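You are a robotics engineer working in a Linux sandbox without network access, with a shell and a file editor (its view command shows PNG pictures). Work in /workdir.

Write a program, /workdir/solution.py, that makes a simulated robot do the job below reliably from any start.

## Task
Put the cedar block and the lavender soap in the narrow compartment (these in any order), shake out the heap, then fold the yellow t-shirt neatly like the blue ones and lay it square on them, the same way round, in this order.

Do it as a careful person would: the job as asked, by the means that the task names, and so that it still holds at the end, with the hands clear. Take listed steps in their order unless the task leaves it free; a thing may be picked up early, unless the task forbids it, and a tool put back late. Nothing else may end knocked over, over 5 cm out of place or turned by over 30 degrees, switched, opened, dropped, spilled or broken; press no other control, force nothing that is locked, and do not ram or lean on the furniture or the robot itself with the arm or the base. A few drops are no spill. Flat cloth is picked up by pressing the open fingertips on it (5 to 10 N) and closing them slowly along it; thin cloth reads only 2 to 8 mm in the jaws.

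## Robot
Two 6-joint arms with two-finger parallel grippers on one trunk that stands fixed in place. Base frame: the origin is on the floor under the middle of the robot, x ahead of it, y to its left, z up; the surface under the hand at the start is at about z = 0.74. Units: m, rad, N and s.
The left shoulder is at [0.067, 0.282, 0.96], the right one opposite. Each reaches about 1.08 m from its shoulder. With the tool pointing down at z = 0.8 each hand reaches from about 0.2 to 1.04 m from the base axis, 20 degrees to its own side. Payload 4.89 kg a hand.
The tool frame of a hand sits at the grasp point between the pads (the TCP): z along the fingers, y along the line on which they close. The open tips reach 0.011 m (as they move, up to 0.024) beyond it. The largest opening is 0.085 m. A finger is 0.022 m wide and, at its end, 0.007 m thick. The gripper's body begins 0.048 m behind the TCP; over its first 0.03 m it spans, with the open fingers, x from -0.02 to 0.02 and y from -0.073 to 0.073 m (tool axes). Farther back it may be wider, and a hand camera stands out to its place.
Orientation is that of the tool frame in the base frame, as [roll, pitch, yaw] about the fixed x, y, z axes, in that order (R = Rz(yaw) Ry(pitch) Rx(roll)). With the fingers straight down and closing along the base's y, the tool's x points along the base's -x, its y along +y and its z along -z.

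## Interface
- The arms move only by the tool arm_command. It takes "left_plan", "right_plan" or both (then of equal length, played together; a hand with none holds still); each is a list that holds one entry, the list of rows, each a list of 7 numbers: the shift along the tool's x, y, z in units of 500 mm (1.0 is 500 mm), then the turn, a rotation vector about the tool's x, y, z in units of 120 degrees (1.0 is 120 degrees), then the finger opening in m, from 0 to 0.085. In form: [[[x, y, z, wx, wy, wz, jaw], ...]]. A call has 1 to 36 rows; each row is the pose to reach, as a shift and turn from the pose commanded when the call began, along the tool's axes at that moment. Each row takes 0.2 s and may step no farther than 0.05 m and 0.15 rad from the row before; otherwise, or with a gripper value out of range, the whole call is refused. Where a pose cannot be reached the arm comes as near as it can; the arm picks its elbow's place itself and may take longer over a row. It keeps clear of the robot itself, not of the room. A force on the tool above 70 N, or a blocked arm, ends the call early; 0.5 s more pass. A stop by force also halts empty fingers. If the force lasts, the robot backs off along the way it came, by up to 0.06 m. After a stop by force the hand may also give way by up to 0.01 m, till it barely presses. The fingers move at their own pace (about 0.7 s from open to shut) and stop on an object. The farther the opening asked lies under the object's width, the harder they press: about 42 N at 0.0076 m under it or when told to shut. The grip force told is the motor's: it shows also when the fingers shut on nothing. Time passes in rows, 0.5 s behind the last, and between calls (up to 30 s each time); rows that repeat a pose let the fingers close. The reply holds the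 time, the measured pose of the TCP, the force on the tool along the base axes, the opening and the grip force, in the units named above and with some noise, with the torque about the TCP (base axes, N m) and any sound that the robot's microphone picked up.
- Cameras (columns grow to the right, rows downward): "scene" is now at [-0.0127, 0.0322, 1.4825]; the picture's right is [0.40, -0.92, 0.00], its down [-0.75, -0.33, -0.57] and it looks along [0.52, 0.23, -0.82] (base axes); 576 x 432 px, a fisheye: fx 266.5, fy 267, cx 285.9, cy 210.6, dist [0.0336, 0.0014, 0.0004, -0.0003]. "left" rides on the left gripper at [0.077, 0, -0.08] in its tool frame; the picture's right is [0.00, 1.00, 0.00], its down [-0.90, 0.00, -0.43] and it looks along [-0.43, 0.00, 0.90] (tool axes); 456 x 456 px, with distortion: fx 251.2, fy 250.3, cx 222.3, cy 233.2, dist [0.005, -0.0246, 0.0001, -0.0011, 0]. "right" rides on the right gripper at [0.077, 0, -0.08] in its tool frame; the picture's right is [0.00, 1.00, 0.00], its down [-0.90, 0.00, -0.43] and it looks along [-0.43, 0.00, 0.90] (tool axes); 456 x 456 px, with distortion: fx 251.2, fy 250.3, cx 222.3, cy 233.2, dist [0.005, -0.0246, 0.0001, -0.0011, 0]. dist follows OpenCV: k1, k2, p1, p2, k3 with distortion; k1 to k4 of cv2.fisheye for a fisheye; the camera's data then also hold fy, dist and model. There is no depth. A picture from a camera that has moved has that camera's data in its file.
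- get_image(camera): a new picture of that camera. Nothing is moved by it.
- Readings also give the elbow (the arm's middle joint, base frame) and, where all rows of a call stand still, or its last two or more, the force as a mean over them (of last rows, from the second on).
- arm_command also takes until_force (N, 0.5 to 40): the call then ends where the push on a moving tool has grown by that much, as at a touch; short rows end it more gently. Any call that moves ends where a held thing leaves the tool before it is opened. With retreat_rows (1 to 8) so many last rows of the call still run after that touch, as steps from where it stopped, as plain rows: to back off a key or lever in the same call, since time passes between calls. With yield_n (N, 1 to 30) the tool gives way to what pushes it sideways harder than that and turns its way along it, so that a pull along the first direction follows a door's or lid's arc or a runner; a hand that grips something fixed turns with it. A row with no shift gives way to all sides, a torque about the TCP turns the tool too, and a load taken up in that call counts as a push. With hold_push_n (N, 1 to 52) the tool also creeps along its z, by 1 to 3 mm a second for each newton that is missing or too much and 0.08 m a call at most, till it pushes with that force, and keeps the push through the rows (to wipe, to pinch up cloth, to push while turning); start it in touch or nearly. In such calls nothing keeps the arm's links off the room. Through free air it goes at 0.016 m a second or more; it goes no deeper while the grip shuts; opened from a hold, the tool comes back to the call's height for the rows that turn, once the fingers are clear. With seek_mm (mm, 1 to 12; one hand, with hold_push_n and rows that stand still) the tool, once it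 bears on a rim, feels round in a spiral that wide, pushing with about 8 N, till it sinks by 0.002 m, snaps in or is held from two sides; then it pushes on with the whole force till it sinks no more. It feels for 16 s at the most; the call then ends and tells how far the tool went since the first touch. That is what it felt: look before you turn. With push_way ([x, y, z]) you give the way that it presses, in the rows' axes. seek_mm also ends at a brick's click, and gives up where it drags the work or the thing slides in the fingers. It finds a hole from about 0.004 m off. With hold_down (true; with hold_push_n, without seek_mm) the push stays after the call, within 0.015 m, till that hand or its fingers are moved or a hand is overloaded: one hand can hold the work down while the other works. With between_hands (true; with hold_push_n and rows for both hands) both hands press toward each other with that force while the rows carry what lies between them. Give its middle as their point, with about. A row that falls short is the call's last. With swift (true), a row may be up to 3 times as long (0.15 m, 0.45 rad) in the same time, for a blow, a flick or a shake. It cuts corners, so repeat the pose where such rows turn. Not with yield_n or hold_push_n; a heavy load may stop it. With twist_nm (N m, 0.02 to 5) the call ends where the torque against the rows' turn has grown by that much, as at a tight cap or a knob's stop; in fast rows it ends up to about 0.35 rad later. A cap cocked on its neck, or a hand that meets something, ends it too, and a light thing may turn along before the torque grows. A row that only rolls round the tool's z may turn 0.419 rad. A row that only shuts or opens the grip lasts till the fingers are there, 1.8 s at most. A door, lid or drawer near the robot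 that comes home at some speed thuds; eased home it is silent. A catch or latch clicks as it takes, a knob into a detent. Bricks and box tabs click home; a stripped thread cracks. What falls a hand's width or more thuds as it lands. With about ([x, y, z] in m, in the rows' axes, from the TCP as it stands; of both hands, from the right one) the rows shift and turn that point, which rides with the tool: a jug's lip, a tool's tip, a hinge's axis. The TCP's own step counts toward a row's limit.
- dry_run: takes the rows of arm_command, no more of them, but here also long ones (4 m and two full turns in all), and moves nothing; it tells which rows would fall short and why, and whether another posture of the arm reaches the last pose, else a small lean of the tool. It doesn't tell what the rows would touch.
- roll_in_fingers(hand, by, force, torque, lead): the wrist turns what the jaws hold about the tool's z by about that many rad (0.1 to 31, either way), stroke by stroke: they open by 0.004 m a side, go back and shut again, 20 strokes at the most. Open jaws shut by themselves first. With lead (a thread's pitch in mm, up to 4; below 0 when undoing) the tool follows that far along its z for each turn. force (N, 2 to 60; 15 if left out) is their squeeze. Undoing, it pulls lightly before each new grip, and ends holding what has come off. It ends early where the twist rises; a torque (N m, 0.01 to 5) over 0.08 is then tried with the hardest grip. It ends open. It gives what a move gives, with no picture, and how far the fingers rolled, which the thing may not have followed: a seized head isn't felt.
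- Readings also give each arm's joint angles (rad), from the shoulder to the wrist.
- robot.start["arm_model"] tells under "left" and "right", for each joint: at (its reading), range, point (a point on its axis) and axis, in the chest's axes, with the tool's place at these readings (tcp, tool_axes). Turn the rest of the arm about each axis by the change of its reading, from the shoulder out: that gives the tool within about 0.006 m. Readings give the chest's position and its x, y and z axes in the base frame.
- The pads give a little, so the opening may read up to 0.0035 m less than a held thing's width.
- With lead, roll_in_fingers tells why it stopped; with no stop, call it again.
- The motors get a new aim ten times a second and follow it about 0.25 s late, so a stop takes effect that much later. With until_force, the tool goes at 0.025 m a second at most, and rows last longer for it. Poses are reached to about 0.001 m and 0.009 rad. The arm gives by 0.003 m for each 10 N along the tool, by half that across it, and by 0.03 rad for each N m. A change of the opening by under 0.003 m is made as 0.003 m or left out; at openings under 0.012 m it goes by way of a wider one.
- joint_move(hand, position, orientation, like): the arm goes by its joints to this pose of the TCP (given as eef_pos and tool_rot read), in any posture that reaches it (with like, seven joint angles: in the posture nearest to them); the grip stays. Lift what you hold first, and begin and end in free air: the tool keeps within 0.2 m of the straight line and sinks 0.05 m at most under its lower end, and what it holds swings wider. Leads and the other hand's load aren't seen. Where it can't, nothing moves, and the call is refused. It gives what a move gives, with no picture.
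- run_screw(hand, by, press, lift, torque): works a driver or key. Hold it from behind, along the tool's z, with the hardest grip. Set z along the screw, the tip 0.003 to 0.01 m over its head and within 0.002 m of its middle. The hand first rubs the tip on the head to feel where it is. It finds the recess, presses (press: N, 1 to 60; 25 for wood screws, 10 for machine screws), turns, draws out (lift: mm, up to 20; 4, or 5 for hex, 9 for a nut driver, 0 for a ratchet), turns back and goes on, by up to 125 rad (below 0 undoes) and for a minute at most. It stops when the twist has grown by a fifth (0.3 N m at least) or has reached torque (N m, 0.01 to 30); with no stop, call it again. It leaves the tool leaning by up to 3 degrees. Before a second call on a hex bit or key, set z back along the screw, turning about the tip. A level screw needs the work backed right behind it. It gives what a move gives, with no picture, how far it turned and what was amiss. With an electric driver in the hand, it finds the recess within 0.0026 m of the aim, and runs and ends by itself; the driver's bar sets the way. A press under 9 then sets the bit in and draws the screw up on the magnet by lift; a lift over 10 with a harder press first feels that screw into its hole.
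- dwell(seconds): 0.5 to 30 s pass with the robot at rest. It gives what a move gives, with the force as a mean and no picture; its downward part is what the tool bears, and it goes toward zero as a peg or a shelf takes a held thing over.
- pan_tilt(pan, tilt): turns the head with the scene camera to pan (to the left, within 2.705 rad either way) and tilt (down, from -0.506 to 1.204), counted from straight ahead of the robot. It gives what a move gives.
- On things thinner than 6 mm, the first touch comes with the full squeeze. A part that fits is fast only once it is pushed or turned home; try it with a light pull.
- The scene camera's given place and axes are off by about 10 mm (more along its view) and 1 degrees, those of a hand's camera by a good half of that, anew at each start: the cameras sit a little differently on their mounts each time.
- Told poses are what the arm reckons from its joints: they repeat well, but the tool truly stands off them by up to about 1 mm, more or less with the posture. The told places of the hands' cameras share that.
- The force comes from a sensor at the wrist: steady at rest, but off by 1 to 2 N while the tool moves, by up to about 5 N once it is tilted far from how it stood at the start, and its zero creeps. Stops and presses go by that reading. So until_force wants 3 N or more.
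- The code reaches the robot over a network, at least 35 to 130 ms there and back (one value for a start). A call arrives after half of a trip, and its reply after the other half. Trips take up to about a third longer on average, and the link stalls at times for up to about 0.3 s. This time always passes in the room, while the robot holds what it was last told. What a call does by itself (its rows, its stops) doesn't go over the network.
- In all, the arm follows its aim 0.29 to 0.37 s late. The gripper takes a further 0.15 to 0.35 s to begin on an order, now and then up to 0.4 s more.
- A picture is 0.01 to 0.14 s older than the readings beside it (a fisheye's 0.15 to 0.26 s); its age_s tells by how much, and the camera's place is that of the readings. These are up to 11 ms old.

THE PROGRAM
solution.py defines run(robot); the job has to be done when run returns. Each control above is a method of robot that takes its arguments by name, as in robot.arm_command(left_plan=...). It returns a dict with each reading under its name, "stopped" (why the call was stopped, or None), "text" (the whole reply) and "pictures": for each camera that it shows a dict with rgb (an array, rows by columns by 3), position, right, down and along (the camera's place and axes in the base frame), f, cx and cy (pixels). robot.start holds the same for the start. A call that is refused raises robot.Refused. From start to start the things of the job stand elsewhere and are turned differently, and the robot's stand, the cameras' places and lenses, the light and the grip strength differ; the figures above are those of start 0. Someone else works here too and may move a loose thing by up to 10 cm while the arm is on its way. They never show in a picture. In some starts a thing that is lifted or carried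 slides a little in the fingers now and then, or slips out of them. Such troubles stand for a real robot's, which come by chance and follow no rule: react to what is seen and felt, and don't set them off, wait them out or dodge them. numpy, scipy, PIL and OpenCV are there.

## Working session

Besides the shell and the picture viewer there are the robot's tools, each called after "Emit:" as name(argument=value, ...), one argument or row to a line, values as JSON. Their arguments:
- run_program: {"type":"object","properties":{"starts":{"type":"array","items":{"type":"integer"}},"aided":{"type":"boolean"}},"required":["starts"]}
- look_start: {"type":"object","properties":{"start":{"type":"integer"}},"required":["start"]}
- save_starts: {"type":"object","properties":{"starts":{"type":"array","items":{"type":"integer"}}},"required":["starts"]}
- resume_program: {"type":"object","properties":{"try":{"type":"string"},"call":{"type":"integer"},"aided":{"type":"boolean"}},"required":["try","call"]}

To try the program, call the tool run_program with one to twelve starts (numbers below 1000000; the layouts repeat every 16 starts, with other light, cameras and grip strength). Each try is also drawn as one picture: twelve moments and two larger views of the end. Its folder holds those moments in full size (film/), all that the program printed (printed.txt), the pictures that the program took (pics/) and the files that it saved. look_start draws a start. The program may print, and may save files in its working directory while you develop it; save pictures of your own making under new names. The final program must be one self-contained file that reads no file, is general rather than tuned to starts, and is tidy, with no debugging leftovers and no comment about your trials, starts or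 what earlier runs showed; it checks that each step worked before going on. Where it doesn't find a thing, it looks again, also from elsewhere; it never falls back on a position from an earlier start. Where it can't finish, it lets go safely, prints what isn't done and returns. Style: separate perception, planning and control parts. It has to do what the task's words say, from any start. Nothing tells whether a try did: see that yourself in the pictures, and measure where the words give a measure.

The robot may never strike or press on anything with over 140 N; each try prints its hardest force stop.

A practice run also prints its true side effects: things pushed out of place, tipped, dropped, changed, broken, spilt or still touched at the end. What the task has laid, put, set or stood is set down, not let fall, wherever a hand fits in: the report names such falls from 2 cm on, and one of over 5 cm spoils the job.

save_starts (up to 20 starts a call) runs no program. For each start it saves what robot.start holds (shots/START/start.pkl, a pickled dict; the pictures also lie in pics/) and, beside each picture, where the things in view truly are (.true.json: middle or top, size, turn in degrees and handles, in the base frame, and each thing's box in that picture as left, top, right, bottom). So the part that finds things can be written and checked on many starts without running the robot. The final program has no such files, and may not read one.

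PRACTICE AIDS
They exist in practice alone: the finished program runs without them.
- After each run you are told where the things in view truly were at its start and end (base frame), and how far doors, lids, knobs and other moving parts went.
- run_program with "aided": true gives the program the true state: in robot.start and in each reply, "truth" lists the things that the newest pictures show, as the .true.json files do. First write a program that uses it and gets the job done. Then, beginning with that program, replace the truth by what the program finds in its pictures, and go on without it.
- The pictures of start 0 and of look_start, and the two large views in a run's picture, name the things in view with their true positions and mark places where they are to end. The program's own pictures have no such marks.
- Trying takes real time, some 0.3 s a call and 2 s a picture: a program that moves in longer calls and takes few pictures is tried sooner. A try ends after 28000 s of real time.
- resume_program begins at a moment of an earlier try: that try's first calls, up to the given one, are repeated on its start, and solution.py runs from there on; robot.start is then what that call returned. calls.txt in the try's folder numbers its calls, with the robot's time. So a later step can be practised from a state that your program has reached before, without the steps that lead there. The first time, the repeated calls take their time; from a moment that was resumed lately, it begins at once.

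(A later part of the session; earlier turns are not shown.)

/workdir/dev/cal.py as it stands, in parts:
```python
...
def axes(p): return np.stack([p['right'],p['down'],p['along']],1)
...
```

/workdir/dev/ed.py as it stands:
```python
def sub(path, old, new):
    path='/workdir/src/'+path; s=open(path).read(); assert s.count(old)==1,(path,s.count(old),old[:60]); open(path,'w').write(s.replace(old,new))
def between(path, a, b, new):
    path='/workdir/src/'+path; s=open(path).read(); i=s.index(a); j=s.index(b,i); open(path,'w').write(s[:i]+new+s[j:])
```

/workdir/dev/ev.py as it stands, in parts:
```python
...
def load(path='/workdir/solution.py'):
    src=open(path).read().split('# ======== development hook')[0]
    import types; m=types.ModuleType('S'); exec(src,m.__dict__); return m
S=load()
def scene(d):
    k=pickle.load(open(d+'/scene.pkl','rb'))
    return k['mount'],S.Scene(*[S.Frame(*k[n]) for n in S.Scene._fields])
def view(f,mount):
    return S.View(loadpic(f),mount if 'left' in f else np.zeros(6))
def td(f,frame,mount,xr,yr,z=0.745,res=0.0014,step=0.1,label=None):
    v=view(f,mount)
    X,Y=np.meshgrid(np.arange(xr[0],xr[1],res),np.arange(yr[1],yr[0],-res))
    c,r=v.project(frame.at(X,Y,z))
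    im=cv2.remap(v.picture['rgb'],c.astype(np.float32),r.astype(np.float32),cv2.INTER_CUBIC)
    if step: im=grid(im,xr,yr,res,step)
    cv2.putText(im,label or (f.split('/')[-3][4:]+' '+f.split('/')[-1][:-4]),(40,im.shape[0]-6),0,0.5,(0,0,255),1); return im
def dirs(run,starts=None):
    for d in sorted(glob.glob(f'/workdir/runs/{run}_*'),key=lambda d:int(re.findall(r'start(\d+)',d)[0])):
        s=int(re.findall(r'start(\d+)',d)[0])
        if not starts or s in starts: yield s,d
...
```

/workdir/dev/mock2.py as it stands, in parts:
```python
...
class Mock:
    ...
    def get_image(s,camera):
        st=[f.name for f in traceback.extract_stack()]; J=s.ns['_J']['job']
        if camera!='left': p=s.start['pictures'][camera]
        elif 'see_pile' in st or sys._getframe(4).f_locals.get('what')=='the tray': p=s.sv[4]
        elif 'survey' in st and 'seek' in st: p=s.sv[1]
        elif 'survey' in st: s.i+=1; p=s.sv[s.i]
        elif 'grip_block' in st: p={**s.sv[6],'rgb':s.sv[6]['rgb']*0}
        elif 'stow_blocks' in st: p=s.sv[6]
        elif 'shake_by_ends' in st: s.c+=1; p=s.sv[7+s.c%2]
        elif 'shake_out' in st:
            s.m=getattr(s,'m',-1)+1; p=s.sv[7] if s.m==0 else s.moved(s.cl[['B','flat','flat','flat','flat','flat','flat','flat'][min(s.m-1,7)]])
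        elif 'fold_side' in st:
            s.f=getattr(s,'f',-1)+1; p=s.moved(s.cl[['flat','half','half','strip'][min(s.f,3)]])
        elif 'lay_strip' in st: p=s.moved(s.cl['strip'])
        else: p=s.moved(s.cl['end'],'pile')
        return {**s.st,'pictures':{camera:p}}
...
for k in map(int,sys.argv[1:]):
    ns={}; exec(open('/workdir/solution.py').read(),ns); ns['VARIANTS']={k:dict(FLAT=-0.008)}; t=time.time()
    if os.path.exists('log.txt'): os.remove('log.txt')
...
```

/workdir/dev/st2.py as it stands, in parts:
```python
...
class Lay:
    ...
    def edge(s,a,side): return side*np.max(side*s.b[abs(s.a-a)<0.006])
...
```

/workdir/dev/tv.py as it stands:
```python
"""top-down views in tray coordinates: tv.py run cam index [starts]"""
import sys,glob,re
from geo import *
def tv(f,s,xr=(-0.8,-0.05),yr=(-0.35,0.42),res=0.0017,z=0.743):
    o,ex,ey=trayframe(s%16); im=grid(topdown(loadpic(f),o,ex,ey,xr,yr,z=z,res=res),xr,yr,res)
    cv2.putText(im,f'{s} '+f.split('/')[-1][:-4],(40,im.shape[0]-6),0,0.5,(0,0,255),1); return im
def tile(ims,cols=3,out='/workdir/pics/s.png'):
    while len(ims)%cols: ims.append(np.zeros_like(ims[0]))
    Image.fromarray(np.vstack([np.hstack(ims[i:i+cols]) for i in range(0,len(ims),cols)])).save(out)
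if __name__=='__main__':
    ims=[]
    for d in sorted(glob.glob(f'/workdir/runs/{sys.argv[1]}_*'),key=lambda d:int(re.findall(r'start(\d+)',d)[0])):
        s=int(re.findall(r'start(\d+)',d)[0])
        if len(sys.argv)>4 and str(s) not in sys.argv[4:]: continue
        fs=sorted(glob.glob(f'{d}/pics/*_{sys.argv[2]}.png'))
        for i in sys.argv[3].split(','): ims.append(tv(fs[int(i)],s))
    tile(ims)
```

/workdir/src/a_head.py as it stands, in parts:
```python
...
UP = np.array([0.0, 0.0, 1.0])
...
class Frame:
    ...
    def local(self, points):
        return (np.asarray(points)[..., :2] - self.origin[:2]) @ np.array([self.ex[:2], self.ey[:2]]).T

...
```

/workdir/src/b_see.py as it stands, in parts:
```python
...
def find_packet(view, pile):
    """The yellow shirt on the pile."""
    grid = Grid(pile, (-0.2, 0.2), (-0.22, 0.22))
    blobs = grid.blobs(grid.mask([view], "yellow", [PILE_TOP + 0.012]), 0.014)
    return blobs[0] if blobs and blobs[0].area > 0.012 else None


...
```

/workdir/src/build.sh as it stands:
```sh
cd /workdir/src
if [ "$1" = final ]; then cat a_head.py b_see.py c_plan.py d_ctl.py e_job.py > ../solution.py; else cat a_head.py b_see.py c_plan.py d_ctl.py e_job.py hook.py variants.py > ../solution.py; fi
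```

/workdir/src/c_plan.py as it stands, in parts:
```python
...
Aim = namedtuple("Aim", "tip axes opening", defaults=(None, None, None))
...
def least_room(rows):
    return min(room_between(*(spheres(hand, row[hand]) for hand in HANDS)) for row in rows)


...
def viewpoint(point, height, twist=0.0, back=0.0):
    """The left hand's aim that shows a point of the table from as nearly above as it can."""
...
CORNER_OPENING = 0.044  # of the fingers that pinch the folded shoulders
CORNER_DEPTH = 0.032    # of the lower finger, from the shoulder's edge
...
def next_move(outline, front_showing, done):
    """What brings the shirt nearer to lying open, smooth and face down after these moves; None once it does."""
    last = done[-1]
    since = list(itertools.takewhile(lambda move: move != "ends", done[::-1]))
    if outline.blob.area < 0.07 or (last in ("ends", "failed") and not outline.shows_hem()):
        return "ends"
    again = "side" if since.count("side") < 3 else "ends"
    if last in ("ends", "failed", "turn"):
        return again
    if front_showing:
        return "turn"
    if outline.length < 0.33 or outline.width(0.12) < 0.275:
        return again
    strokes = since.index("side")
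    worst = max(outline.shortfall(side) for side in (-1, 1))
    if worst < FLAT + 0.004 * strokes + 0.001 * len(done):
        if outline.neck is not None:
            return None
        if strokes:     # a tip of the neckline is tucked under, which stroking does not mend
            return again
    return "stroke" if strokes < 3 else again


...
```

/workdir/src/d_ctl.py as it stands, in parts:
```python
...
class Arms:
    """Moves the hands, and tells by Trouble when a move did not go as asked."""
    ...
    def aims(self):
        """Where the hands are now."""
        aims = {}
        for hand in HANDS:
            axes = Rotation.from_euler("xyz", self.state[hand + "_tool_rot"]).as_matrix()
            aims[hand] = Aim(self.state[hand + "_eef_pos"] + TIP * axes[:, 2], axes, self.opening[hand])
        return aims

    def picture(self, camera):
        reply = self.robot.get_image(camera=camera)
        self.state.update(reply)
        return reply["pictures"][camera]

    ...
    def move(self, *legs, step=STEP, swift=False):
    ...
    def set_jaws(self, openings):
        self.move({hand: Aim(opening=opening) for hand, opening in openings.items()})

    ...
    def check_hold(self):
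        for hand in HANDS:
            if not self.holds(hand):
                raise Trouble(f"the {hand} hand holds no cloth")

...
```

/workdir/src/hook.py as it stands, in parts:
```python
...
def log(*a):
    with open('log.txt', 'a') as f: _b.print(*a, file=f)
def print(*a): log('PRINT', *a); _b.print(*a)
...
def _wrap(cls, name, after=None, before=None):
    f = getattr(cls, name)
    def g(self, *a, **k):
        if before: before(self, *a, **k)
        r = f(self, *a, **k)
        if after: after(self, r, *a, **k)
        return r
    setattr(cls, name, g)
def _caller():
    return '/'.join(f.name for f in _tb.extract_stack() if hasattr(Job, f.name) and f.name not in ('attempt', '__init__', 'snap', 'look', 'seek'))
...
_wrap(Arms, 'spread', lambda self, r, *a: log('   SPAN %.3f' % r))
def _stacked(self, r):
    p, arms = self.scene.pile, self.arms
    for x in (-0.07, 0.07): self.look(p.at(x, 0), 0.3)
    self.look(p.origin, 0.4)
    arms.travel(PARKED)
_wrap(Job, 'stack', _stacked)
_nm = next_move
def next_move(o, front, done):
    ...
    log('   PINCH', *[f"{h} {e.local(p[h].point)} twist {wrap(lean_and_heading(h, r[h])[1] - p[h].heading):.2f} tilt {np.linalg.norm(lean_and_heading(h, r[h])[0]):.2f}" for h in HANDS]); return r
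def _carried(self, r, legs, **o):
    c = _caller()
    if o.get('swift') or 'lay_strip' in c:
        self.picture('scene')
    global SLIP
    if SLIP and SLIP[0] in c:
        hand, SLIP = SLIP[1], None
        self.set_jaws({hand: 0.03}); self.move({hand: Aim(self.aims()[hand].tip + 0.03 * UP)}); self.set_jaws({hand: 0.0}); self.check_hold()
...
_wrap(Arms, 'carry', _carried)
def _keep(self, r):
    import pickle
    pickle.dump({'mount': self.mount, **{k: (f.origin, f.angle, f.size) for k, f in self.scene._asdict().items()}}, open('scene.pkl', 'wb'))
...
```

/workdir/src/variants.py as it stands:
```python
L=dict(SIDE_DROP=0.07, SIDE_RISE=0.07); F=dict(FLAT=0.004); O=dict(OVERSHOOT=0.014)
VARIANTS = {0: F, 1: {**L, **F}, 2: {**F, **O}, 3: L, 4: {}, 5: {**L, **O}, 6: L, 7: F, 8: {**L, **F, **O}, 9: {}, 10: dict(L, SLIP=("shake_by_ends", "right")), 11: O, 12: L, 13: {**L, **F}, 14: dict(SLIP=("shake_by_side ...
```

```bash
cd /workdir/dev; python - <<'E'
from ed import *
sub('c_plan.py','''again = "side" if since.count("side") < 3 else "ends"''','''again = "side" if since.count("side") < 3 and since.count("failed") < 3 else "ends"''')
between('hook.py','def _stacked(','_nm = next_move','''_pf = packet_faults
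FAULT = 0
def packet_faults(view, pile):
    global FAULT
    r = _pf(view, pile); p = find_packet(view, pile)
    if p:
        x, y = pile.local(p.outline).T
        print('Edges', np.array([x.min(), x.max(), y.min(), y.max()]), 'pile', pile.size)
    if FAULT: FAULT -= 1; return r + ['FORCED']
    return r
_lr = Arms.play
def _room(self, rows, hands, **o):
    g = least_room(rows)
    if g < 0.03: log('   ROOM %.3f' % g, _caller().split('/')[-1])
_wrap(Arms, 'play', None, _room)
''')
between('hook.py','def _carried(','def _keep(','''_carry = Arms.carry
def _carried(self, legs, **o):
    global SLIP
    c = _caller()
    if SLIP and SLIP[0] in c:
        SLIP = (*SLIP[:2], SLIP[2] - 1)
        if SLIP[2] == 0:
            hand, SLIP = SLIP[1], None
            self.move(*legs[:len(legs) // 2 + 1], **o)
            self.set_jaws({hand: 0.03}); self.move({hand: Aim(self.aims()[hand].tip + 0.03 * UP)}); self.set_jaws({hand: 0.0}); self.check_hold()
    _carry(self, legs, **o)
    if 'lay_strip' in c or 'clear_pile' in c: self.picture('scene')
SLIP = None
Arms.carry = _carried
''')
open('/workdir/src/variants.py','w').write('''D=dict(CORNER_DEPTH=0.038, CORNER_OPENING=0.05)
VARIANTS = {0: dict(SLIP=("fold_side","right",2)), 1: D, 2: D, 3: dict(SLIP=("fold_side","left",4)), 4: D, 5: dict(SLIP=("lay_strip","left",1)), 6: dict(SLIP=("lay_strip","right",3)), 7: dict(FAULT=1), 8: D, 9: D, 10: D, 11: dict(SLIP=("fold_side","right",4)), 12: D, 13: D, 14: D, 15: D}
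''')
E
cd ../src; bash build.sh; cd ../dev; sed -i "s/elif 'lay_strip' in st: p=s.moved(s.cl\['strip'\])/elif 'lay_strip' in st: p=s.moved(s.cl['strip'])\n        elif 'clear_pile' in st and not hasattr(s,'m'): p=s.sv[4]/; s/dict(FLAT=-0.008)/dict(FLAT=0.02,FAULT=1)/" mock2.py
sed -i "s/s.f=getattr(s,'f',-1)+1; p=s.moved(s.cl\[\['flat','half','half','strip'\]\[min(s.f,3)\]\])/s.f=getattr(s,'f',-1)+1; p=s.moved(s.cl[['flat','half','half','strip'][s.f%4]])/" mock2.py
timeout 550 python mock2.py 1 2 4 13; grep -h ROOM /tmp/mock/log{1,2,4,13}.txt | sort | uniq -c | sort -k3 | head -30
```

```text
== 1
moves ends side
Edges [-0.106  0.082 -0.116  0.108] pile [0.179 0.216]
Trying again: the folded shirt FORCED
moves side
Edges [-0.106  0.082 -0.116  0.108] pile [0.179 0.216]
Done.
  clock 353 calls 160 cpu 17
== 2
moves ends side
Edges [-0.106  0.082 -0.116  0.108] pile [0.179 0.217]
Trying again: the folded shirt FORCED
moves side
Edges [-0.106  0.082 -0.116  0.108] pile [0.179 0.216]
Done.
  clock 349 calls 160 cpu 17
== 4
moves ends side
Edges [-0.106  0.082 -0.116  0.108] pile [0.179 0.216]
Trying again: the folded shirt FORCED
moves side
Edges [-0.106  0.082 -0.116  0.108] pile [0.179 0.216]
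Done.
  clock 355 calls 160 cpu 18
== 13
moves ends side
Edges [-0.106  0.082 -0.116  0.108] pile [0.18  0.216]
Trying again: the folded shirt FORCED
moves side
Edges [-0.106  0.082 -0.116  0.108] pile [0.18  0.217]
Done.
  clock 377 calls 169 cpu 21
```

Emit:
run_program(
  starts=[128,129,130,131,132,133,134,135,136,137,139,141],
  aided=true,
)

```text
start 128: the program ran to its end; ended at 3047 s after 1160 calls; force stops 0; side effects: none; picture: runs/019_start128/film.png
truly, at the start (base frame, m): cedar block middle [0.618, 0.112, 0.75], turned 67.0 degrees; narrow compartment top [0.392, -0.103, 0.745], turned -132.0 degrees; lavender soap middle [0.545, 0.067, 0.75], turned 77.0 degrees; yellow t-shirt middle [0.794, 0.017, 0.772], its own corners (two of the hem, then the upper outer ends) [[0.736, 0.072, 0.741], [0.792, 0.024, 0.741], [0.755, -0.087, 0.741], [0.812, 0.11, 0.741]], the middle of its top edge [0.834, -0.06, 0.745], 21% lying open; folded blue t-shirt middle [0.514, -0.209, 0.776], turned -131.0 degrees; folded blue t-shirt middle [0.52, -0.217, 0.755], turned -132.0 degrees; wardrobe tray middle [0.493, -0.192, 0.755], turned -132.0 degrees
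truly, at the end (base frame, m): cedar block middle [0.426, -0.062, 0.755], turned 48.0 degrees; narrow compartment top [0.391, -0.105, 0.745], turned -132.0 degrees; lavender soap middle [0.352, -0.143, 0.755], turned 48.0 degrees; yellow t-shirt middle [0.708, 0.024, 0.749], its own corners (two of the hem, then the upper outer ends) [[0.798, -0.241, 0.743], [0.85, 0.03, 0.742], [0.572, 0.16, 0.76], [0.867, 0.103, 0.743]], the middle of its top edge [0.611, 0.162, 0.742], 48% lying open; folded blue t-shirt middle [0.513, -0.211, 0.776], turned -131.0 degrees; folded blue t-shirt middle [0.519, -0.219, 0.755], turned -132.0 degrees; battery pack middle [1.007, -0.419, 0.807], turned -42.0 degrees; wardrobe tray middle [0.491, -0.195, 0.755], turned -132.0 degrees; cordless stapler middle [1.088, -0.366, 0.807], turned -42.0 degrees; cotton rag middle [1.025, -0.531, 0.783], its own corners [[1.014, -0.612, 0.779], [1.019, -0.609, 0.782], [1.019, -0.608, 0.784], [1.013, -0.608, 0.785]], 26% lying open
moves ends side stroke
Trying again: the right hand holds no cloth
Trying again: the shirt does not lie as it should for the next fold
Trying again: the shirt does not lie as it should for the next fold
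Trying again: the shirt does not lie as it should for the next fold
Trying again: the shirt does not come to lie flat
Trying again: stopped in row 6 (left hand): the held thing left the tool; the commanded pose is now the measured one
Trying again: the right hand holds no cloth
Trying again: the shirt does not come to lie flat
Trying again: the right hand holds no cloth
Trying again: the right hand holds no cloth
Trying again: the shirt does not come to lie flat
Stopped: the shirt does not come to lie flat. Not done: shake out the t-shirt, fold it neatly and lay it square on the pile; take the hands away

start 129: the program ran to its end; ended at 375 s after 166 calls; force stops 0; side effects: none; picture: runs/019_start129/film.png
truly, at the start (base frame, m): cedar block middle [0.611, 0.071, 0.75], turned -70.0 degrees; narrow compartment top [0.366, -0.137, 0.745], turned -136.0 degrees; lavender soap middle [0.49, 0.037, 0.75], turned 25.0 degrees; yellow t-shirt middle [0.725, -0.038, 0.772], its own corners (two of the hem, then the upper outer ends) [[0.666, 0.014, 0.741], [0.723, -0.031, 0.741], [0.69, -0.143, 0.741], [0.74, 0.055, 0.741]], the middle of its top edge [0.768, -0.114, 0.745], 20% lying open; folded blue t-shirt middle [0.479, -0.252, 0.776], turned -136.0 degrees; folded blue t-shirt middle [0.48, -0.262, 0.755], turned -137.0 degrees; wardrobe tray middle [0.459, -0.234, 0.755], turned -136.0 degrees
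truly, at the end (base frame, m): cedar block middle [0.405, -0.099, 0.755], turned -136.0 degrees; narrow compartment top [0.366, -0.137, 0.745], turned -136.0 degrees; lavender soap middle [0.325, -0.174, 0.755], turned 43.0 degrees; yellow t-shirt middle [0.477, -0.248, 0.801], its own corners (two of the hem, then the upper outer ends) [[0.561, -0.273, 0.795], [0.517, -0.302, 0.805], [0.469, -0.326, 0.795], [0.524, -0.256, 0.809]], the middle of its top edge [0.556, -0.333, 0.787], 28% lying open; folded blue t-shirt middle [0.479, -0.252, 0.776], turned -136.0 degrees; folded blue t-shirt middle [0.48, -0.262, 0.755], turned -137.0 degrees
truly, parts that move: cordless stapler trigger slides from 0 (shut) to 7 (open) mm: -0 at the start, -0 to -0 on the way, -0 at the end
moves ends side stroke stroke stroke side
Edges [-0.096  0.09  -0.108  0.12 ] pile [0.179 0.216]
Done.

start 130: the program ran to its end; ended at 375 s after 167 calls; force stops 0; side effects: none; picture: runs/019_start130/film.png
truly, at the start (base frame, m): cedar block middle [0.54, 0.027, 0.75], turned 78.0 degrees; narrow compartment top [0.357, -0.138, 0.745], turned -135.0 degrees; lavender soap middle [0.449, 0.035, 0.75], turned -147.0 degrees; yellow t-shirt middle [0.727, -0.077, 0.772], its own corners (two of the hem, then the upper outer ends) [[0.655, -0.044, 0.741], [0.723, -0.07, 0.741], [0.724, -0.187, 0.741], [0.714, 0.017, 0.741]], the middle of its top edge [0.79, -0.136, 0.745], 21% lying open; folded blue t-shirt middle [0.473, -0.251, 0.776], turned -134.0 degrees; folded blue t-shirt middle [0.475, -0.26, 0.755], turned -136.0 degrees; wardrobe tray middle [0.453, -0.233, 0.755], turned -135.0 degrees
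truly, at the end (base frame, m): cedar block middle [0.396, -0.097, 0.755], turned 46.0 degrees; narrow compartment top [0.357, -0.138, 0.745], turned -135.0 degrees; lavender soap middle [0.317, -0.175, 0.755], turned -134.0 degrees; yellow t-shirt middle [0.471, -0.246, 0.801], its own corners (two of the hem, then the upper outer ends) [[0.533, -0.286, 0.795], [0.521, -0.293, 0.796], [0.429, -0.334, 0.787], [0.545, -0.237, 0.799]], the middle of its top edge [0.559, -0.325, 0.788], 26% lying open; folded blue t-shirt middle [0.473, -0.251, 0.776], turned -134.0 degrees; folded blue t-shirt middle [0.475, -0.26, 0.755], turned -136.0 degrees
Trying again: the lavender soap has moved
moves ends side stroke side
Edges [-0.088  0.098 -0.108  0.124] pile [0.18  0.217]
Done.

start 131: the program ran to its end; ended at 1638 s after 619 calls; force stops 0; side effects: none; picture: runs/019_start131/film.png
truly, at the start (base frame, m): cedar block middle [0.67, 0.175, 0.75], turned -63.0 degrees; narrow compartment top [0.472, -0.02, 0.745], turned -138.0 degrees; lavender soap middle [0.629, 0.1, 0.75], turned -24.0 degrees; yellow t-shirt middle [0.858, 0.056, 0.772], its own corners (two of the hem, then the upper outer ends) [[0.782, 0.081, 0.741], [0.853, 0.062, 0.741], [0.867, -0.054, 0.741], [0.835, 0.148, 0.741]], the middle of its top edge [0.927, 0.004, 0.745], 21% lying open; folded blue t-shirt middle [0.582, -0.139, 0.776], turned -137.0 degrees; folded blue t-shirt middle [0.582, -0.149, 0.755], turned -139.0 degrees; wardrobe tray middle [0.563, -0.12, 0.755], turned -138.0 degrees; battery pack middle [1.078, -0.348, 0.807], turned -42.0 degrees
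truly, at the end (base frame, m): cedar block middle [0.511, 0.019, 0.755], turned -138.0 degrees; narrow compartment top [0.472, -0.02, 0.745], turned -138.0 degrees; lavender soap middle [0.431, -0.055, 0.755], turned 42.0 degrees; yellow t-shirt middle [0.572, -0.144, 0.804], its own corners (two of the hem, then the upper outer ends) [[0.609, -0.194, 0.8], [0.602, -0.204, 0.807], [0.571, -0.214, 0.795], [0.64, -0.161, 0.797]], the middle of its top edge [0.652, -0.21, 0.789], 26% lying open
truly, parts that move: cordless stapler trigger slides from 0 (shut) to 7 (open) mm: -0 at the start, -0 to -0 on the way, -0 at the end
moves ends side stroke
Trying again: the left hand holds no cloth
Trying again: the shirt does not lie as it should for the next fold
Trying again: the shirt does not lie as it should for the next fold
Trying again: the shirt does not lie as it should for the next fold
Trying again: stopped in row 5 (left hand): the held thing left the tool; the commanded pose is now the measured one
Trying again: the hands would meet
Trying again: a hand did not get to its place
Trying again: the shirt does not come to lie flat
Trying again: the hands would meet
moves ends side stroke stroke stroke side failed ends side turn side
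Edges [-0.09   0.098 -0.106  0.112] pile [0.179 0.218]
Done.

start 132: the program ran to its end; ended at 325 s after 146 calls; force stops 0; side effects: none; picture: runs/019_start132/film.png
truly, at the start (base frame, m): cedar block middle [0.781, 0.162, 0.75], turned -173.0 degrees; narrow compartment top [0.539, -0.03, 0.745], turned -134.0 degrees; lavender soap middle [0.656, 0.116, 0.75], turned -107.0 degrees; yellow t-shirt middle [0.897, 0.095, 0.772], its own corners (two of the hem, then the upper outer ends) [[0.847, 0.156, 0.741], [0.896, 0.103, 0.741], [0.847, -0.003, 0.741], [0.927, 0.185, 0.741]], the middle of its top edge [0.929, 0.014, 0.745], 21% lying open; folded blue t-shirt middle [0.656, -0.142, 0.776], turned -134.0 degrees; folded blue t-shirt middle [0.659, -0.151, 0.755], turned -135.0 degrees; wardrobe tray middle [0.636, -0.125, 0.755], turned -134.0 degrees
truly, at the end (base frame, m): cedar block middle [0.577, 0.011, 0.755], turned -135.0 degrees; narrow compartment top [0.539, -0.03, 0.745], turned -134.0 degrees; lavender soap middle [0.5, -0.069, 0.755], turned -134.0 degrees; yellow t-shirt middle [0.654, -0.136, 0.801], its own corners (two of the hem, then the upper outer ends) [[0.707, -0.177, 0.801], [0.687, -0.213, 0.796], [0.651, -0.204, 0.797], [0.72, -0.134, 0.8]], the middle of its top edge [0.727, -0.215, 0.788], 28% lying open
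moves ends side stroke stroke
Edges [-0.098  0.096 -0.108  0.12 ] pile [0.18  0.215]
Done.

start 133: the program ran to its end; ended at 715 s after 308 calls; force stops 0; side effects: none; picture: runs/019_start133/film.png
truly, at the start (base frame, m): cedar block middle [0.637, 0.165, 0.75], turned 113.0 degrees; narrow compartment top [0.428, -0.067, 0.745], turned -135.0 degrees; lavender soap middle [0.589, 0.05, 0.75], turned -176.0 degrees; yellow t-shirt middle [0.819, 0.004, 0.772], its own corners (two of the hem, then the upper outer ends) [[0.776, 0.071, 0.741], [0.818, 0.011, 0.741], [0.757, -0.088, 0.741], [0.859, 0.089, 0.741]], the middle of its top edge [0.84, -0.08, 0.745], 21% lying open; folded blue t-shirt middle [0.543, -0.18, 0.776], turned -134.0 degrees; folded blue t-shirt middle [0.546, -0.189, 0.755], turned -136.0 degrees; wardrobe tray middle [0.523, -0.162, 0.755], turned -135.0 degrees; battery pack middle [1.042, -0.383, 0.807], turned -42.0 degrees
truly, at the end (base frame, m): cedar block middle [0.465, -0.027, 0.755], turned 45.0 degrees; narrow compartment top [0.428, -0.067, 0.745], turned -135.0 degrees; lavender soap middle [0.388, -0.105, 0.755], turned -135.0 degrees; yellow t-shirt middle [0.546, -0.174, 0.8], its own corners (two of the hem, then the upper outer ends) [[0.593, -0.203, 0.795], [0.571, -0.232, 0.799], [0.54, -0.207, 0.806], [0.654, -0.166, 0.796]], the middle of its top edge [0.631, -0.258, 0.786], 32% lying open
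truly, parts that move: cordless stapler trigger slides from 0 (shut) to 7 (open) mm: -0 at the start, -0 to -0 on the way, -0 at the end
moves ends side stroke
Trying again: the left hand holds no cloth
Trying again: a part of the shirt does not show
Trying again: a part of the shirt does not show
Trying again: a part of the shirt does not show
Trying again: the hands would meet
moves ends ends side failed ends side stroke stroke
Edges [-0.106  0.102 -0.108  0.126] pile [0.18  0.216]
Done.

start 134: the program ran to its end; ended at 1058 s after 426 calls; force stops 0; side effects: none; picture: runs/019_start134/film.png
truly, at the start (base frame, m): cedar block middle [0.724, 0.251, 0.75], turned -46.0 degrees; narrow compartment top [0.479, 0.038, 0.745], turned -133.0 degrees; lavender soap middle [0.649, 0.198, 0.75], turned 57.0 degrees; yellow t-shirt middle [0.884, 0.127, 0.772], its own corners (two of the hem, then the upper outer ends) [[0.848, 0.198, 0.741], [0.884, 0.134, 0.741], [0.813, 0.042, 0.741], [0.933, 0.208, 0.741]], the middle of its top edge [0.896, 0.041, 0.745], 21% lying open; folded blue t-shirt middle [0.597, -0.072, 0.776], turned -133.0 degrees; folded blue t-shirt middle [0.602, -0.081, 0.755], turned -134.0 degrees; wardrobe tray middle [0.577, -0.055, 0.755], turned -133.0 degrees
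truly, at the end (base frame, m): cedar block middle [0.516, 0.076, 0.755], turned -135.0 degrees; narrow compartment top [0.477, 0.037, 0.745], turned -134.0 degrees; lavender soap middle [0.438, -0.002, 0.755], turned 46.0 degrees; yellow t-shirt middle [0.589, -0.071, 0.801], its own corners (two of the hem, then the upper outer ends) [[0.656, -0.112, 0.804], [0.63, -0.132, 0.794], [0.592, -0.146, 0.795], [0.679, -0.017, 0.793]], the middle of its top edge [0.678, -0.132, 0.788], 27% lying open
moves ends side stroke
Trying again: the right hand holds no cloth
Trying again: the shirt does not lie as it should for the next fold
Trying again: the shirt does not lie as it should for the next fold
Trying again: the shirt does not lie as it should for the next fold
moves ends ends ends ends ends ends ends ends ends ends side turn side
Edges [-0.094  0.096 -0.112  0.11 ] pile [0.179 0.216]
Done.

start 135: the program ran to its end; ended at 1899 s after 746 calls; force stops 0; side effects: none; picture: runs/019_start135/film.png
truly, at the start (base frame, m): cedar block middle [0.658, 0.112, 0.75], turned -138.0 degrees; narrow compartment top [0.474, -0.116, 0.745], turned -136.0 degrees; lavender soap middle [0.56, 0.048, 0.75], turned 157.0 degrees; yellow t-shirt middle [0.84, -0.05, 0.772], its own corners (two of the hem, then the upper outer ends) [[0.797, 0.016, 0.741], [0.839, -0.043, 0.741], [0.778, -0.142, 0.741], [0.88, 0.035, 0.741]], the middle of its top edge [0.861, -0.134, 0.745], 21% lying open; folded blue t-shirt middle [0.589, -0.23, 0.776], turned -135.0 degrees; wardrobe tray middle [0.569, -0.212, 0.755], turned -136.0 degrees; folded blue t-shirt middle [0.591, -0.239, 0.755], turned -136.0 degrees
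truly, at the end (base frame, m): cedar block middle [0.515, -0.079, 0.755], turned -134.0 degrees; narrow compartment top [0.474, -0.116, 0.745], turned -136.0 degrees; lavender soap middle [0.435, -0.154, 0.755], turned -136.0 degrees; yellow t-shirt middle [0.589, -0.224, 0.8], its own corners (two of the hem, then the upper outer ends) [[0.671, -0.254, 0.796], [0.617, -0.306, 0.798], [0.595, -0.303, 0.796], [0.608, -0.267, 0.804]], the middle of its top edge [0.658, -0.298, 0.788], 28% lying open
moves ends side stroke side stroke
Edges [-0.104  0.096 -0.108  0.126] pile [0.18  0.216]
Trying again: the folded shirt FORCED
moves ends side stroke
Edges [-0.1    0.13  -0.116  0.12 ] pile [0.181 0.216]
Trying again: the folded shirt sticks out by 0.035 m
Trying again: the shirt does not come to lie flat
moves ends side turn side stroke stroke stroke side stroke stroke stroke ends ends side
Edges [-0.104  0.09  -0.106  0.116] pile [0.18  0.215]
Done.

start 136: the program ran to its end; ended at 309 s after 139 calls; force stops 0; side effects: none; picture: runs/019_start136/film.png
truly, at the start (base frame, m): cedar block middle [0.68, 0.296, 0.75], turned 78.0 degrees; narrow compartment top [0.462, 0.085, 0.745], turned -139.0 degrees; lavender soap middle [0.593, 0.216, 0.75], turned 6.0 degrees; yellow t-shirt middle [0.792, 0.139, 0.772], its own corners (two of the hem, then the upper outer ends) [[0.737, 0.197, 0.741], [0.79, 0.146, 0.741], [0.748, 0.037, 0.741], [0.815, 0.23, 0.741]], the middle of its top edge [0.828, 0.06, 0.745], 21% lying open; folded blue t-shirt middle [0.569, -0.036, 0.776], turned -138.0 degrees; folded blue t-shirt middle [0.569, -0.046, 0.755], turned -139.0 degrees; wardrobe tray middle [0.55, -0.017, 0.755], turned -139.0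 degrees
truly, at the end (base frame, m): cedar block middle [0.503, 0.121, 0.755], turned 41.0 degrees; narrow compartment top [0.462, 0.085, 0.745], turned -139.0 degrees; lavender soap middle [0.42, 0.049, 0.755], turned 41.0 degrees; yellow t-shirt middle [0.561, -0.033, 0.802], its own corners (two of the hem, then the upper outer ends) [[0.621, -0.062, 0.794], [0.58, -0.105, 0.797], [0.585, -0.08, 0.797], [0.621, -0.058, 0.802]], the middle of its top edge [0.635, -0.115, 0.788], 28% lying open
moves ends side stroke
Edges [-0.092  0.096 -0.116  0.104] pile [0.178 0.216]
Done.

start 137: the program ran to its end; ended at 307 s after 139 calls; force stops 0; side effects: none; picture: runs/019_start137/film.png
truly, at the start (base frame, m): cedar block middle [0.69, 0.293, 0.75], turned 8.0 degrees; narrow compartment top [0.472, 0.056, 0.745], turned -137.0 degrees; lavender soap middle [0.592, 0.23, 0.75], turned 159.0 degrees; yellow t-shirt middle [0.837, 0.136, 0.772], its own corners (two of the hem, then the upper outer ends) [[0.769, 0.177, 0.741], [0.834, 0.142, 0.741], [0.822, 0.026, 0.741], [0.836, 0.23, 0.741]], the middle of its top edge [0.893, 0.069, 0.745], 21% lying open; folded blue t-shirt middle [0.583, -0.061, 0.776], turned -137.0 degrees; folded blue t-shirt middle [0.584, -0.071, 0.755], turned -138.0 degrees; wardrobe tray middle [0.564, -0.043, 0.755], turned -137.0 degrees
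truly, at the end (base frame, m): cedar block middle [0.513, 0.093, 0.755], turned 42.0 degrees; narrow compartment top [0.472, 0.056, 0.745], turned -137.0 degrees; lavender soap middle [0.431, 0.02, 0.755], turned -138.0 degrees; yellow t-shirt middle [0.583, -0.059, 0.8], its own corners (two of the hem, then the upper outer ends) [[0.665, -0.071, 0.795], [0.605, -0.12, 0.797], [0.529, -0.162, 0.774], [0.64, -0.059, 0.806]], the middle of its top edge [0.663, -0.144, 0.788], 31% lying open
moves ends side stroke
Edges [-0.1    0.1   -0.114  0.126] pile [0.178 0.218]
Done.

start 139: the program ran to its end; ended at 2939 s after 1126 calls; force stops 0; side effects: none; picture: runs/019_start139/film.png
truly, at the start (base frame, m): cedar block middle [0.633, 0.161, 0.75], turned 73.0 degrees; narrow compartment top [0.448, -0.049, 0.745], turned -140.0 degrees; lavender soap middle [0.608, 0.076, 0.75], turned 124.0 degrees; yellow t-shirt middle [0.838, 0.004, 0.772], its own corners (two of the hem, then the upper outer ends) [[0.762, 0.027, 0.741], [0.833, 0.009, 0.741], [0.849, -0.106, 0.741], [0.813, 0.095, 0.741]], the middle of its top edge [0.908, -0.047, 0.745], 20% lying open; folded blue t-shirt middle [0.553, -0.172, 0.776], turned -139.0 degrees; folded blue t-shirt middle [0.552, -0.183, 0.755], turned -141.0 degrees; wardrobe tray middle [0.535, -0.153, 0.755], turned -140.0 degrees
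truly, at the end (base frame, m): cedar block middle [0.491, -0.008, 0.755], turned 41.0 degrees; narrow compartment top [0.449, -0.046, 0.745], turned -139.0 degrees; lavender soap middle [0.407, -0.08, 0.755], turned 41.0 degrees; yellow t-shirt middle [0.828, 0.135, 0.745], its own corners (two of the hem, then the upper outer ends) [[1.071, 0.219, 0.752], [0.848, 0.365, 0.752], [0.595, 0.173, 0.751], [0.961, -0.087, 0.745]], the middle of its top edge [0.717, -0.015, 0.742], 91% lying open; wardrobe tray middle [0.537, -0.148, 0.755], turned -139.0 degrees; folded blue t-shirt middle [0.556, -0.167, 0.776], turned -138.0 degrees; folded blue t-shirt middle [0.555, -0.178, 0.755], turned -140.0 degrees
moves ends side stroke stroke side stroke side stroke ends side
Trying again: the right hand holds no cloth
Trying again: the shirt does not lie as it should for the next fold
Trying again: the shirt does not lie as it should for the next fold
Trying again: the shirt does not lie as it should for the next fold
Trying again: stopped in row 7 (right hand): the held thing left the tool; the commanded pose is now the measured one
Trying again: the shirt does not come to lie flat
Trying again: stopped in row 5 (left hand): the held thing left the tool; the commanded pose is now the measured one
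moves ends ends ends ends ends ends failed ends side side stroke side stroke ends ends side turn side
Edges [-0.094  0.094 -0.112  0.11 ] pile [0.179 0.217]
Trying again: the folded shirt does not show its front in the middle
Trying again: the shirt does not come to lie flat
Stopped: the shirt does not come to lie flat. Not done: shake out the t-shirt, fold it neatly and lay it square on the pile; take the hands away

start 141: the program ran to its end; ended at 434 s after 192 calls; force stops 0; side effects: none; picture: runs/019_start141/film.png
truly, at the start (base frame, m): cedar block middle [0.709, 0.156, 0.75], turned 170.0 degrees; narrow compartment top [0.534, -0.032, 0.745], turned -135.0 degrees; lavender soap middle [0.656, 0.097, 0.75], turned 45.0 degrees; yellow t-shirt middle [0.91, 0.015, 0.772], its own corners (two of the hem, then the upper outer ends) [[0.865, 0.08, 0.741], [0.91, 0.023, 0.741], [0.852, -0.079, 0.741], [0.948, 0.102, 0.741]], the middle of its top edge [0.935, -0.068, 0.745], 21% lying open; folded blue t-shirt middle [0.649, -0.145, 0.776], turned -134.0 degrees; folded blue t-shirt middle [0.652, -0.153, 0.755], turned -136.0 degrees; wardrobe tray middle [0.629, -0.127, 0.755], turned -135.0 degrees
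truly, at the end (base frame, m): cedar block middle [0.573, 0.009, 0.755], turned -135.0 degrees; narrow compartment top [0.534, -0.032, 0.745], turned -135.0 degrees; lavender soap middle [0.494, -0.069, 0.755], turned 45.0 degrees; yellow t-shirt middle [0.652, -0.146, 0.8], its own corners (two of the hem, then the upper outer ends) [[0.697, -0.178, 0.795], [0.691, -0.188, 0.798], [0.65, -0.251, 0.79], [0.751, -0.128, 0.796]], the middle of its top edge [0.734, -0.229, 0.782], 30% lying open
moves ends side stroke side stroke stroke side
Edges [-0.104  0.098 -0.104  0.124] pile [0.18  0.219]
Done.
```

```bash
cd /workdir/dev; cat mv.py; for s in 128 131 134 135 139; do echo $s $(grep -o "MOVE [a-zA-Z]*" ../runs/019_start$s/log.txt | cut -c6-8 | tr '\n' ' '); tail -1 ../runs/019_start$s/log.txt | cut -c1-60;  done; grep -h ROOM ../runs/019_*/log.txt | awk '{print $3, int($2*200)/200}' | sort | uniq -c
```

```text
"""mv.py RUN start:i,j,k ...: the views on which the moves were chosen (0 = the heap)"""
from ev import *
ims=[]
for a in sys.argv[2:]:
    s,idx=a.split(':'); d=f'/workdir/runs/{sys.argv[1]}_start{s}'; m,sc=scene(d)
    fs=[f for f in sorted(glob.glob(d+'/pics/*_left.png'),key=lambda f:int(f.split('/')[-1].split('_')[0])) if int(f.split('/')[-1].split('_')[0])>20]
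    want=S.viewpoint(sc.edge.at(-0.39,0.21),0.47); P=want.tip+want.axes@S.CAMERA
    hi=[f for f in fs if np.linalg.norm(loadpic(f)['position']-P)<0.012]
    for i in idx.split(','):
        if int(i)<len(hi): ims.append(td(hi[int(i)],sc.edge,m,(-0.72,-0.1),(-0.04,0.53),res=0.0022,step=0,label=f'{s}:{i}'))
tile(ims,5)
128 end sid str Non sid sid sid end end end end end end end end end end end end sid str str sid str sid str end end end end end end end end end sid str str str sid end end end end end end end end end end end end end end sid sid tur sid end end sid tur sid str str str sid str str end end end end
   TRUE  [-0.193  0.463  0.743] [-0.422  0.309  0.742] [-0.3
131 end sid str Non end end end end end end end sid tur sid str sid str end sid str sid str str str sid str str end sid str str str sid str end sid tur sid Non
   TRUE  [0.02  0.059 0.8  ] [0.032 0.061 0.807] [0.061 0.04
134 end sid str Non end end end end end end end end end end sid tur sid Non
   TRUE  [-0.012  0.071  0.804] [0.02  0.066 0.794] [0.056 0
135 end sid str sid str Non end sid str Non end sid sid sid str end sid str str str sid str str str sid str str str end sid str str str end sid tur sid str str str sid str str str end end sid Non
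   TRUE  [-0.041  0.078  0.796] [0.034 0.077 0.798] [0.047 0
139 end sid str str sid str sid str end sid Non end end end end end sid end end end end sid sid end end sid str str sid tur sid str str str end end end end end end sid end sid sid str sid str end end sid tur sid Non end sid str str str sid str str str sid str str str end sid tur sid sid str str str end sid
   TRUE  [-0.622  0.332  0.752] [-0.567  0.071  0.752] [-0.2
      1 fold_side 0.025
      1 recover -0.005
      2 recover -0.01
      4 recover 0
      1 recover 0.005
      1 recover 0.015
      2 recover 0.02
      1 shake_by_side 0.005
      3 shake_by_side 0.01
      1 shake_by_side 0.015
     20 shake_by_side 0.02
     14 shake_by_side 0.025
      1 shake_by_side 0.03
      1 stroke_smooth -0.005
      2 stroke_smooth 0
      1 stroke_smooth 0.005
      1 stroke_smooth 0.01
      3 stroke_smooth 0.015
      9 stroke_smooth 0.02
      5 stroke_smooth 0.025
```

```bash
cd /workdir/dev; python mv.py 019 128:3,4,5,6,7,8,9,10,11,12,13,14,15,16,17,18,19,20,21,22,23,24,25,26,27
```

```text
(no output)
```

View /workdir/pics/s.png

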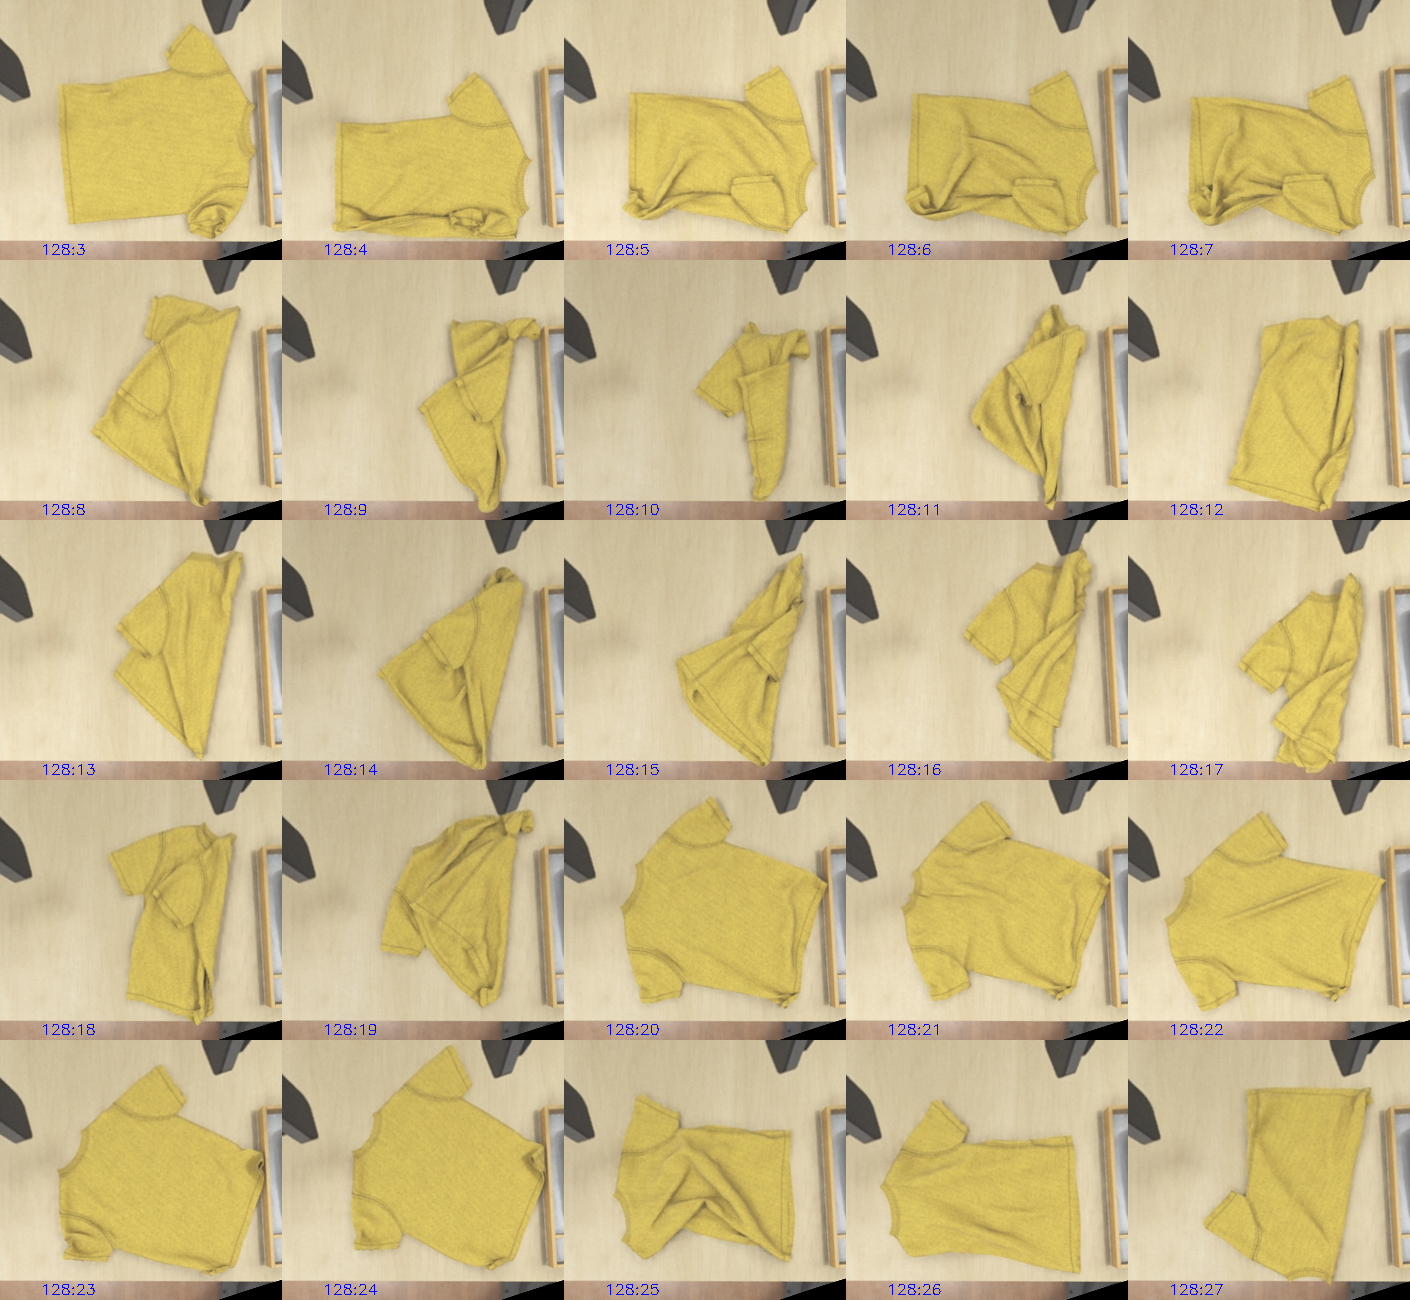

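```bash
cd /workdir/dev; cat > fin.py <<'E'
"""fin.py RUN [start[:k]]: k-th strip view and packet, per start"""
from ev import *
ims=[]
def num(f): return int(f.split('/')[-1].split('_')[0])
for a in sys.argv[2:] or [str(s) for s,_ in dirs(sys.argv[1])]:
    s,k=(a.split(':')+['0'])[:2]; d=f'/workdir/runs/{sys.argv[1]}_start{s}'
    m,sc=scene(d); fs=sorted(glob.glob(d+'/pics/*_left.png'),key=num)
    def at(p,h):
        w=S.viewpoint(p,h); P=w.tip+w.axes@S.CAMERA
        return [f for f in fs if num(f)>40 and np.linalg.norm(np.array(json.load(open(f[:-4]+'.json'))['position'])-P)<0.012]
    pk=[f for f in at(sc.pile.origin,0.4) if S.find_packet(view(f,m),sc.pile)]
    if not pk: continue
    pk=pk[min(int(k),len(pk)-1)]
    strip=[f for f in at(sc.edge.at(-0.39,0.13),0.42) if num(f)<num(pk)][-1]
    a=td(strip,sc.edge,m,(-0.66,-0.14),(-0.02,0.26),res=0.0014,step=0)
    b=td(pk,sc.pile,m,(-0.16,0.16),(-0.15,0.15),z=0.8,res=0.00086,step=0)
    x,y=sc.pile.size/2+0.005; cv2.rectangle(b,(int((0.16-x)/0.00086),int((0.15-y)/0.00086)),(int((0.16+x)/0.00086),int((0.15+y)/0.00086)),(255,0,0),1)
    ims.append(np.vstack([a[:,:370],b[:,:370]]))
tile(ims,4 if len(ims)>6 else 3)
E
sed -i '2a import json' fin.py; python fin.py 019 129 130 131 132 133 134 135:0 135:2 136 137 139 141
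```

```text
(no output)
```

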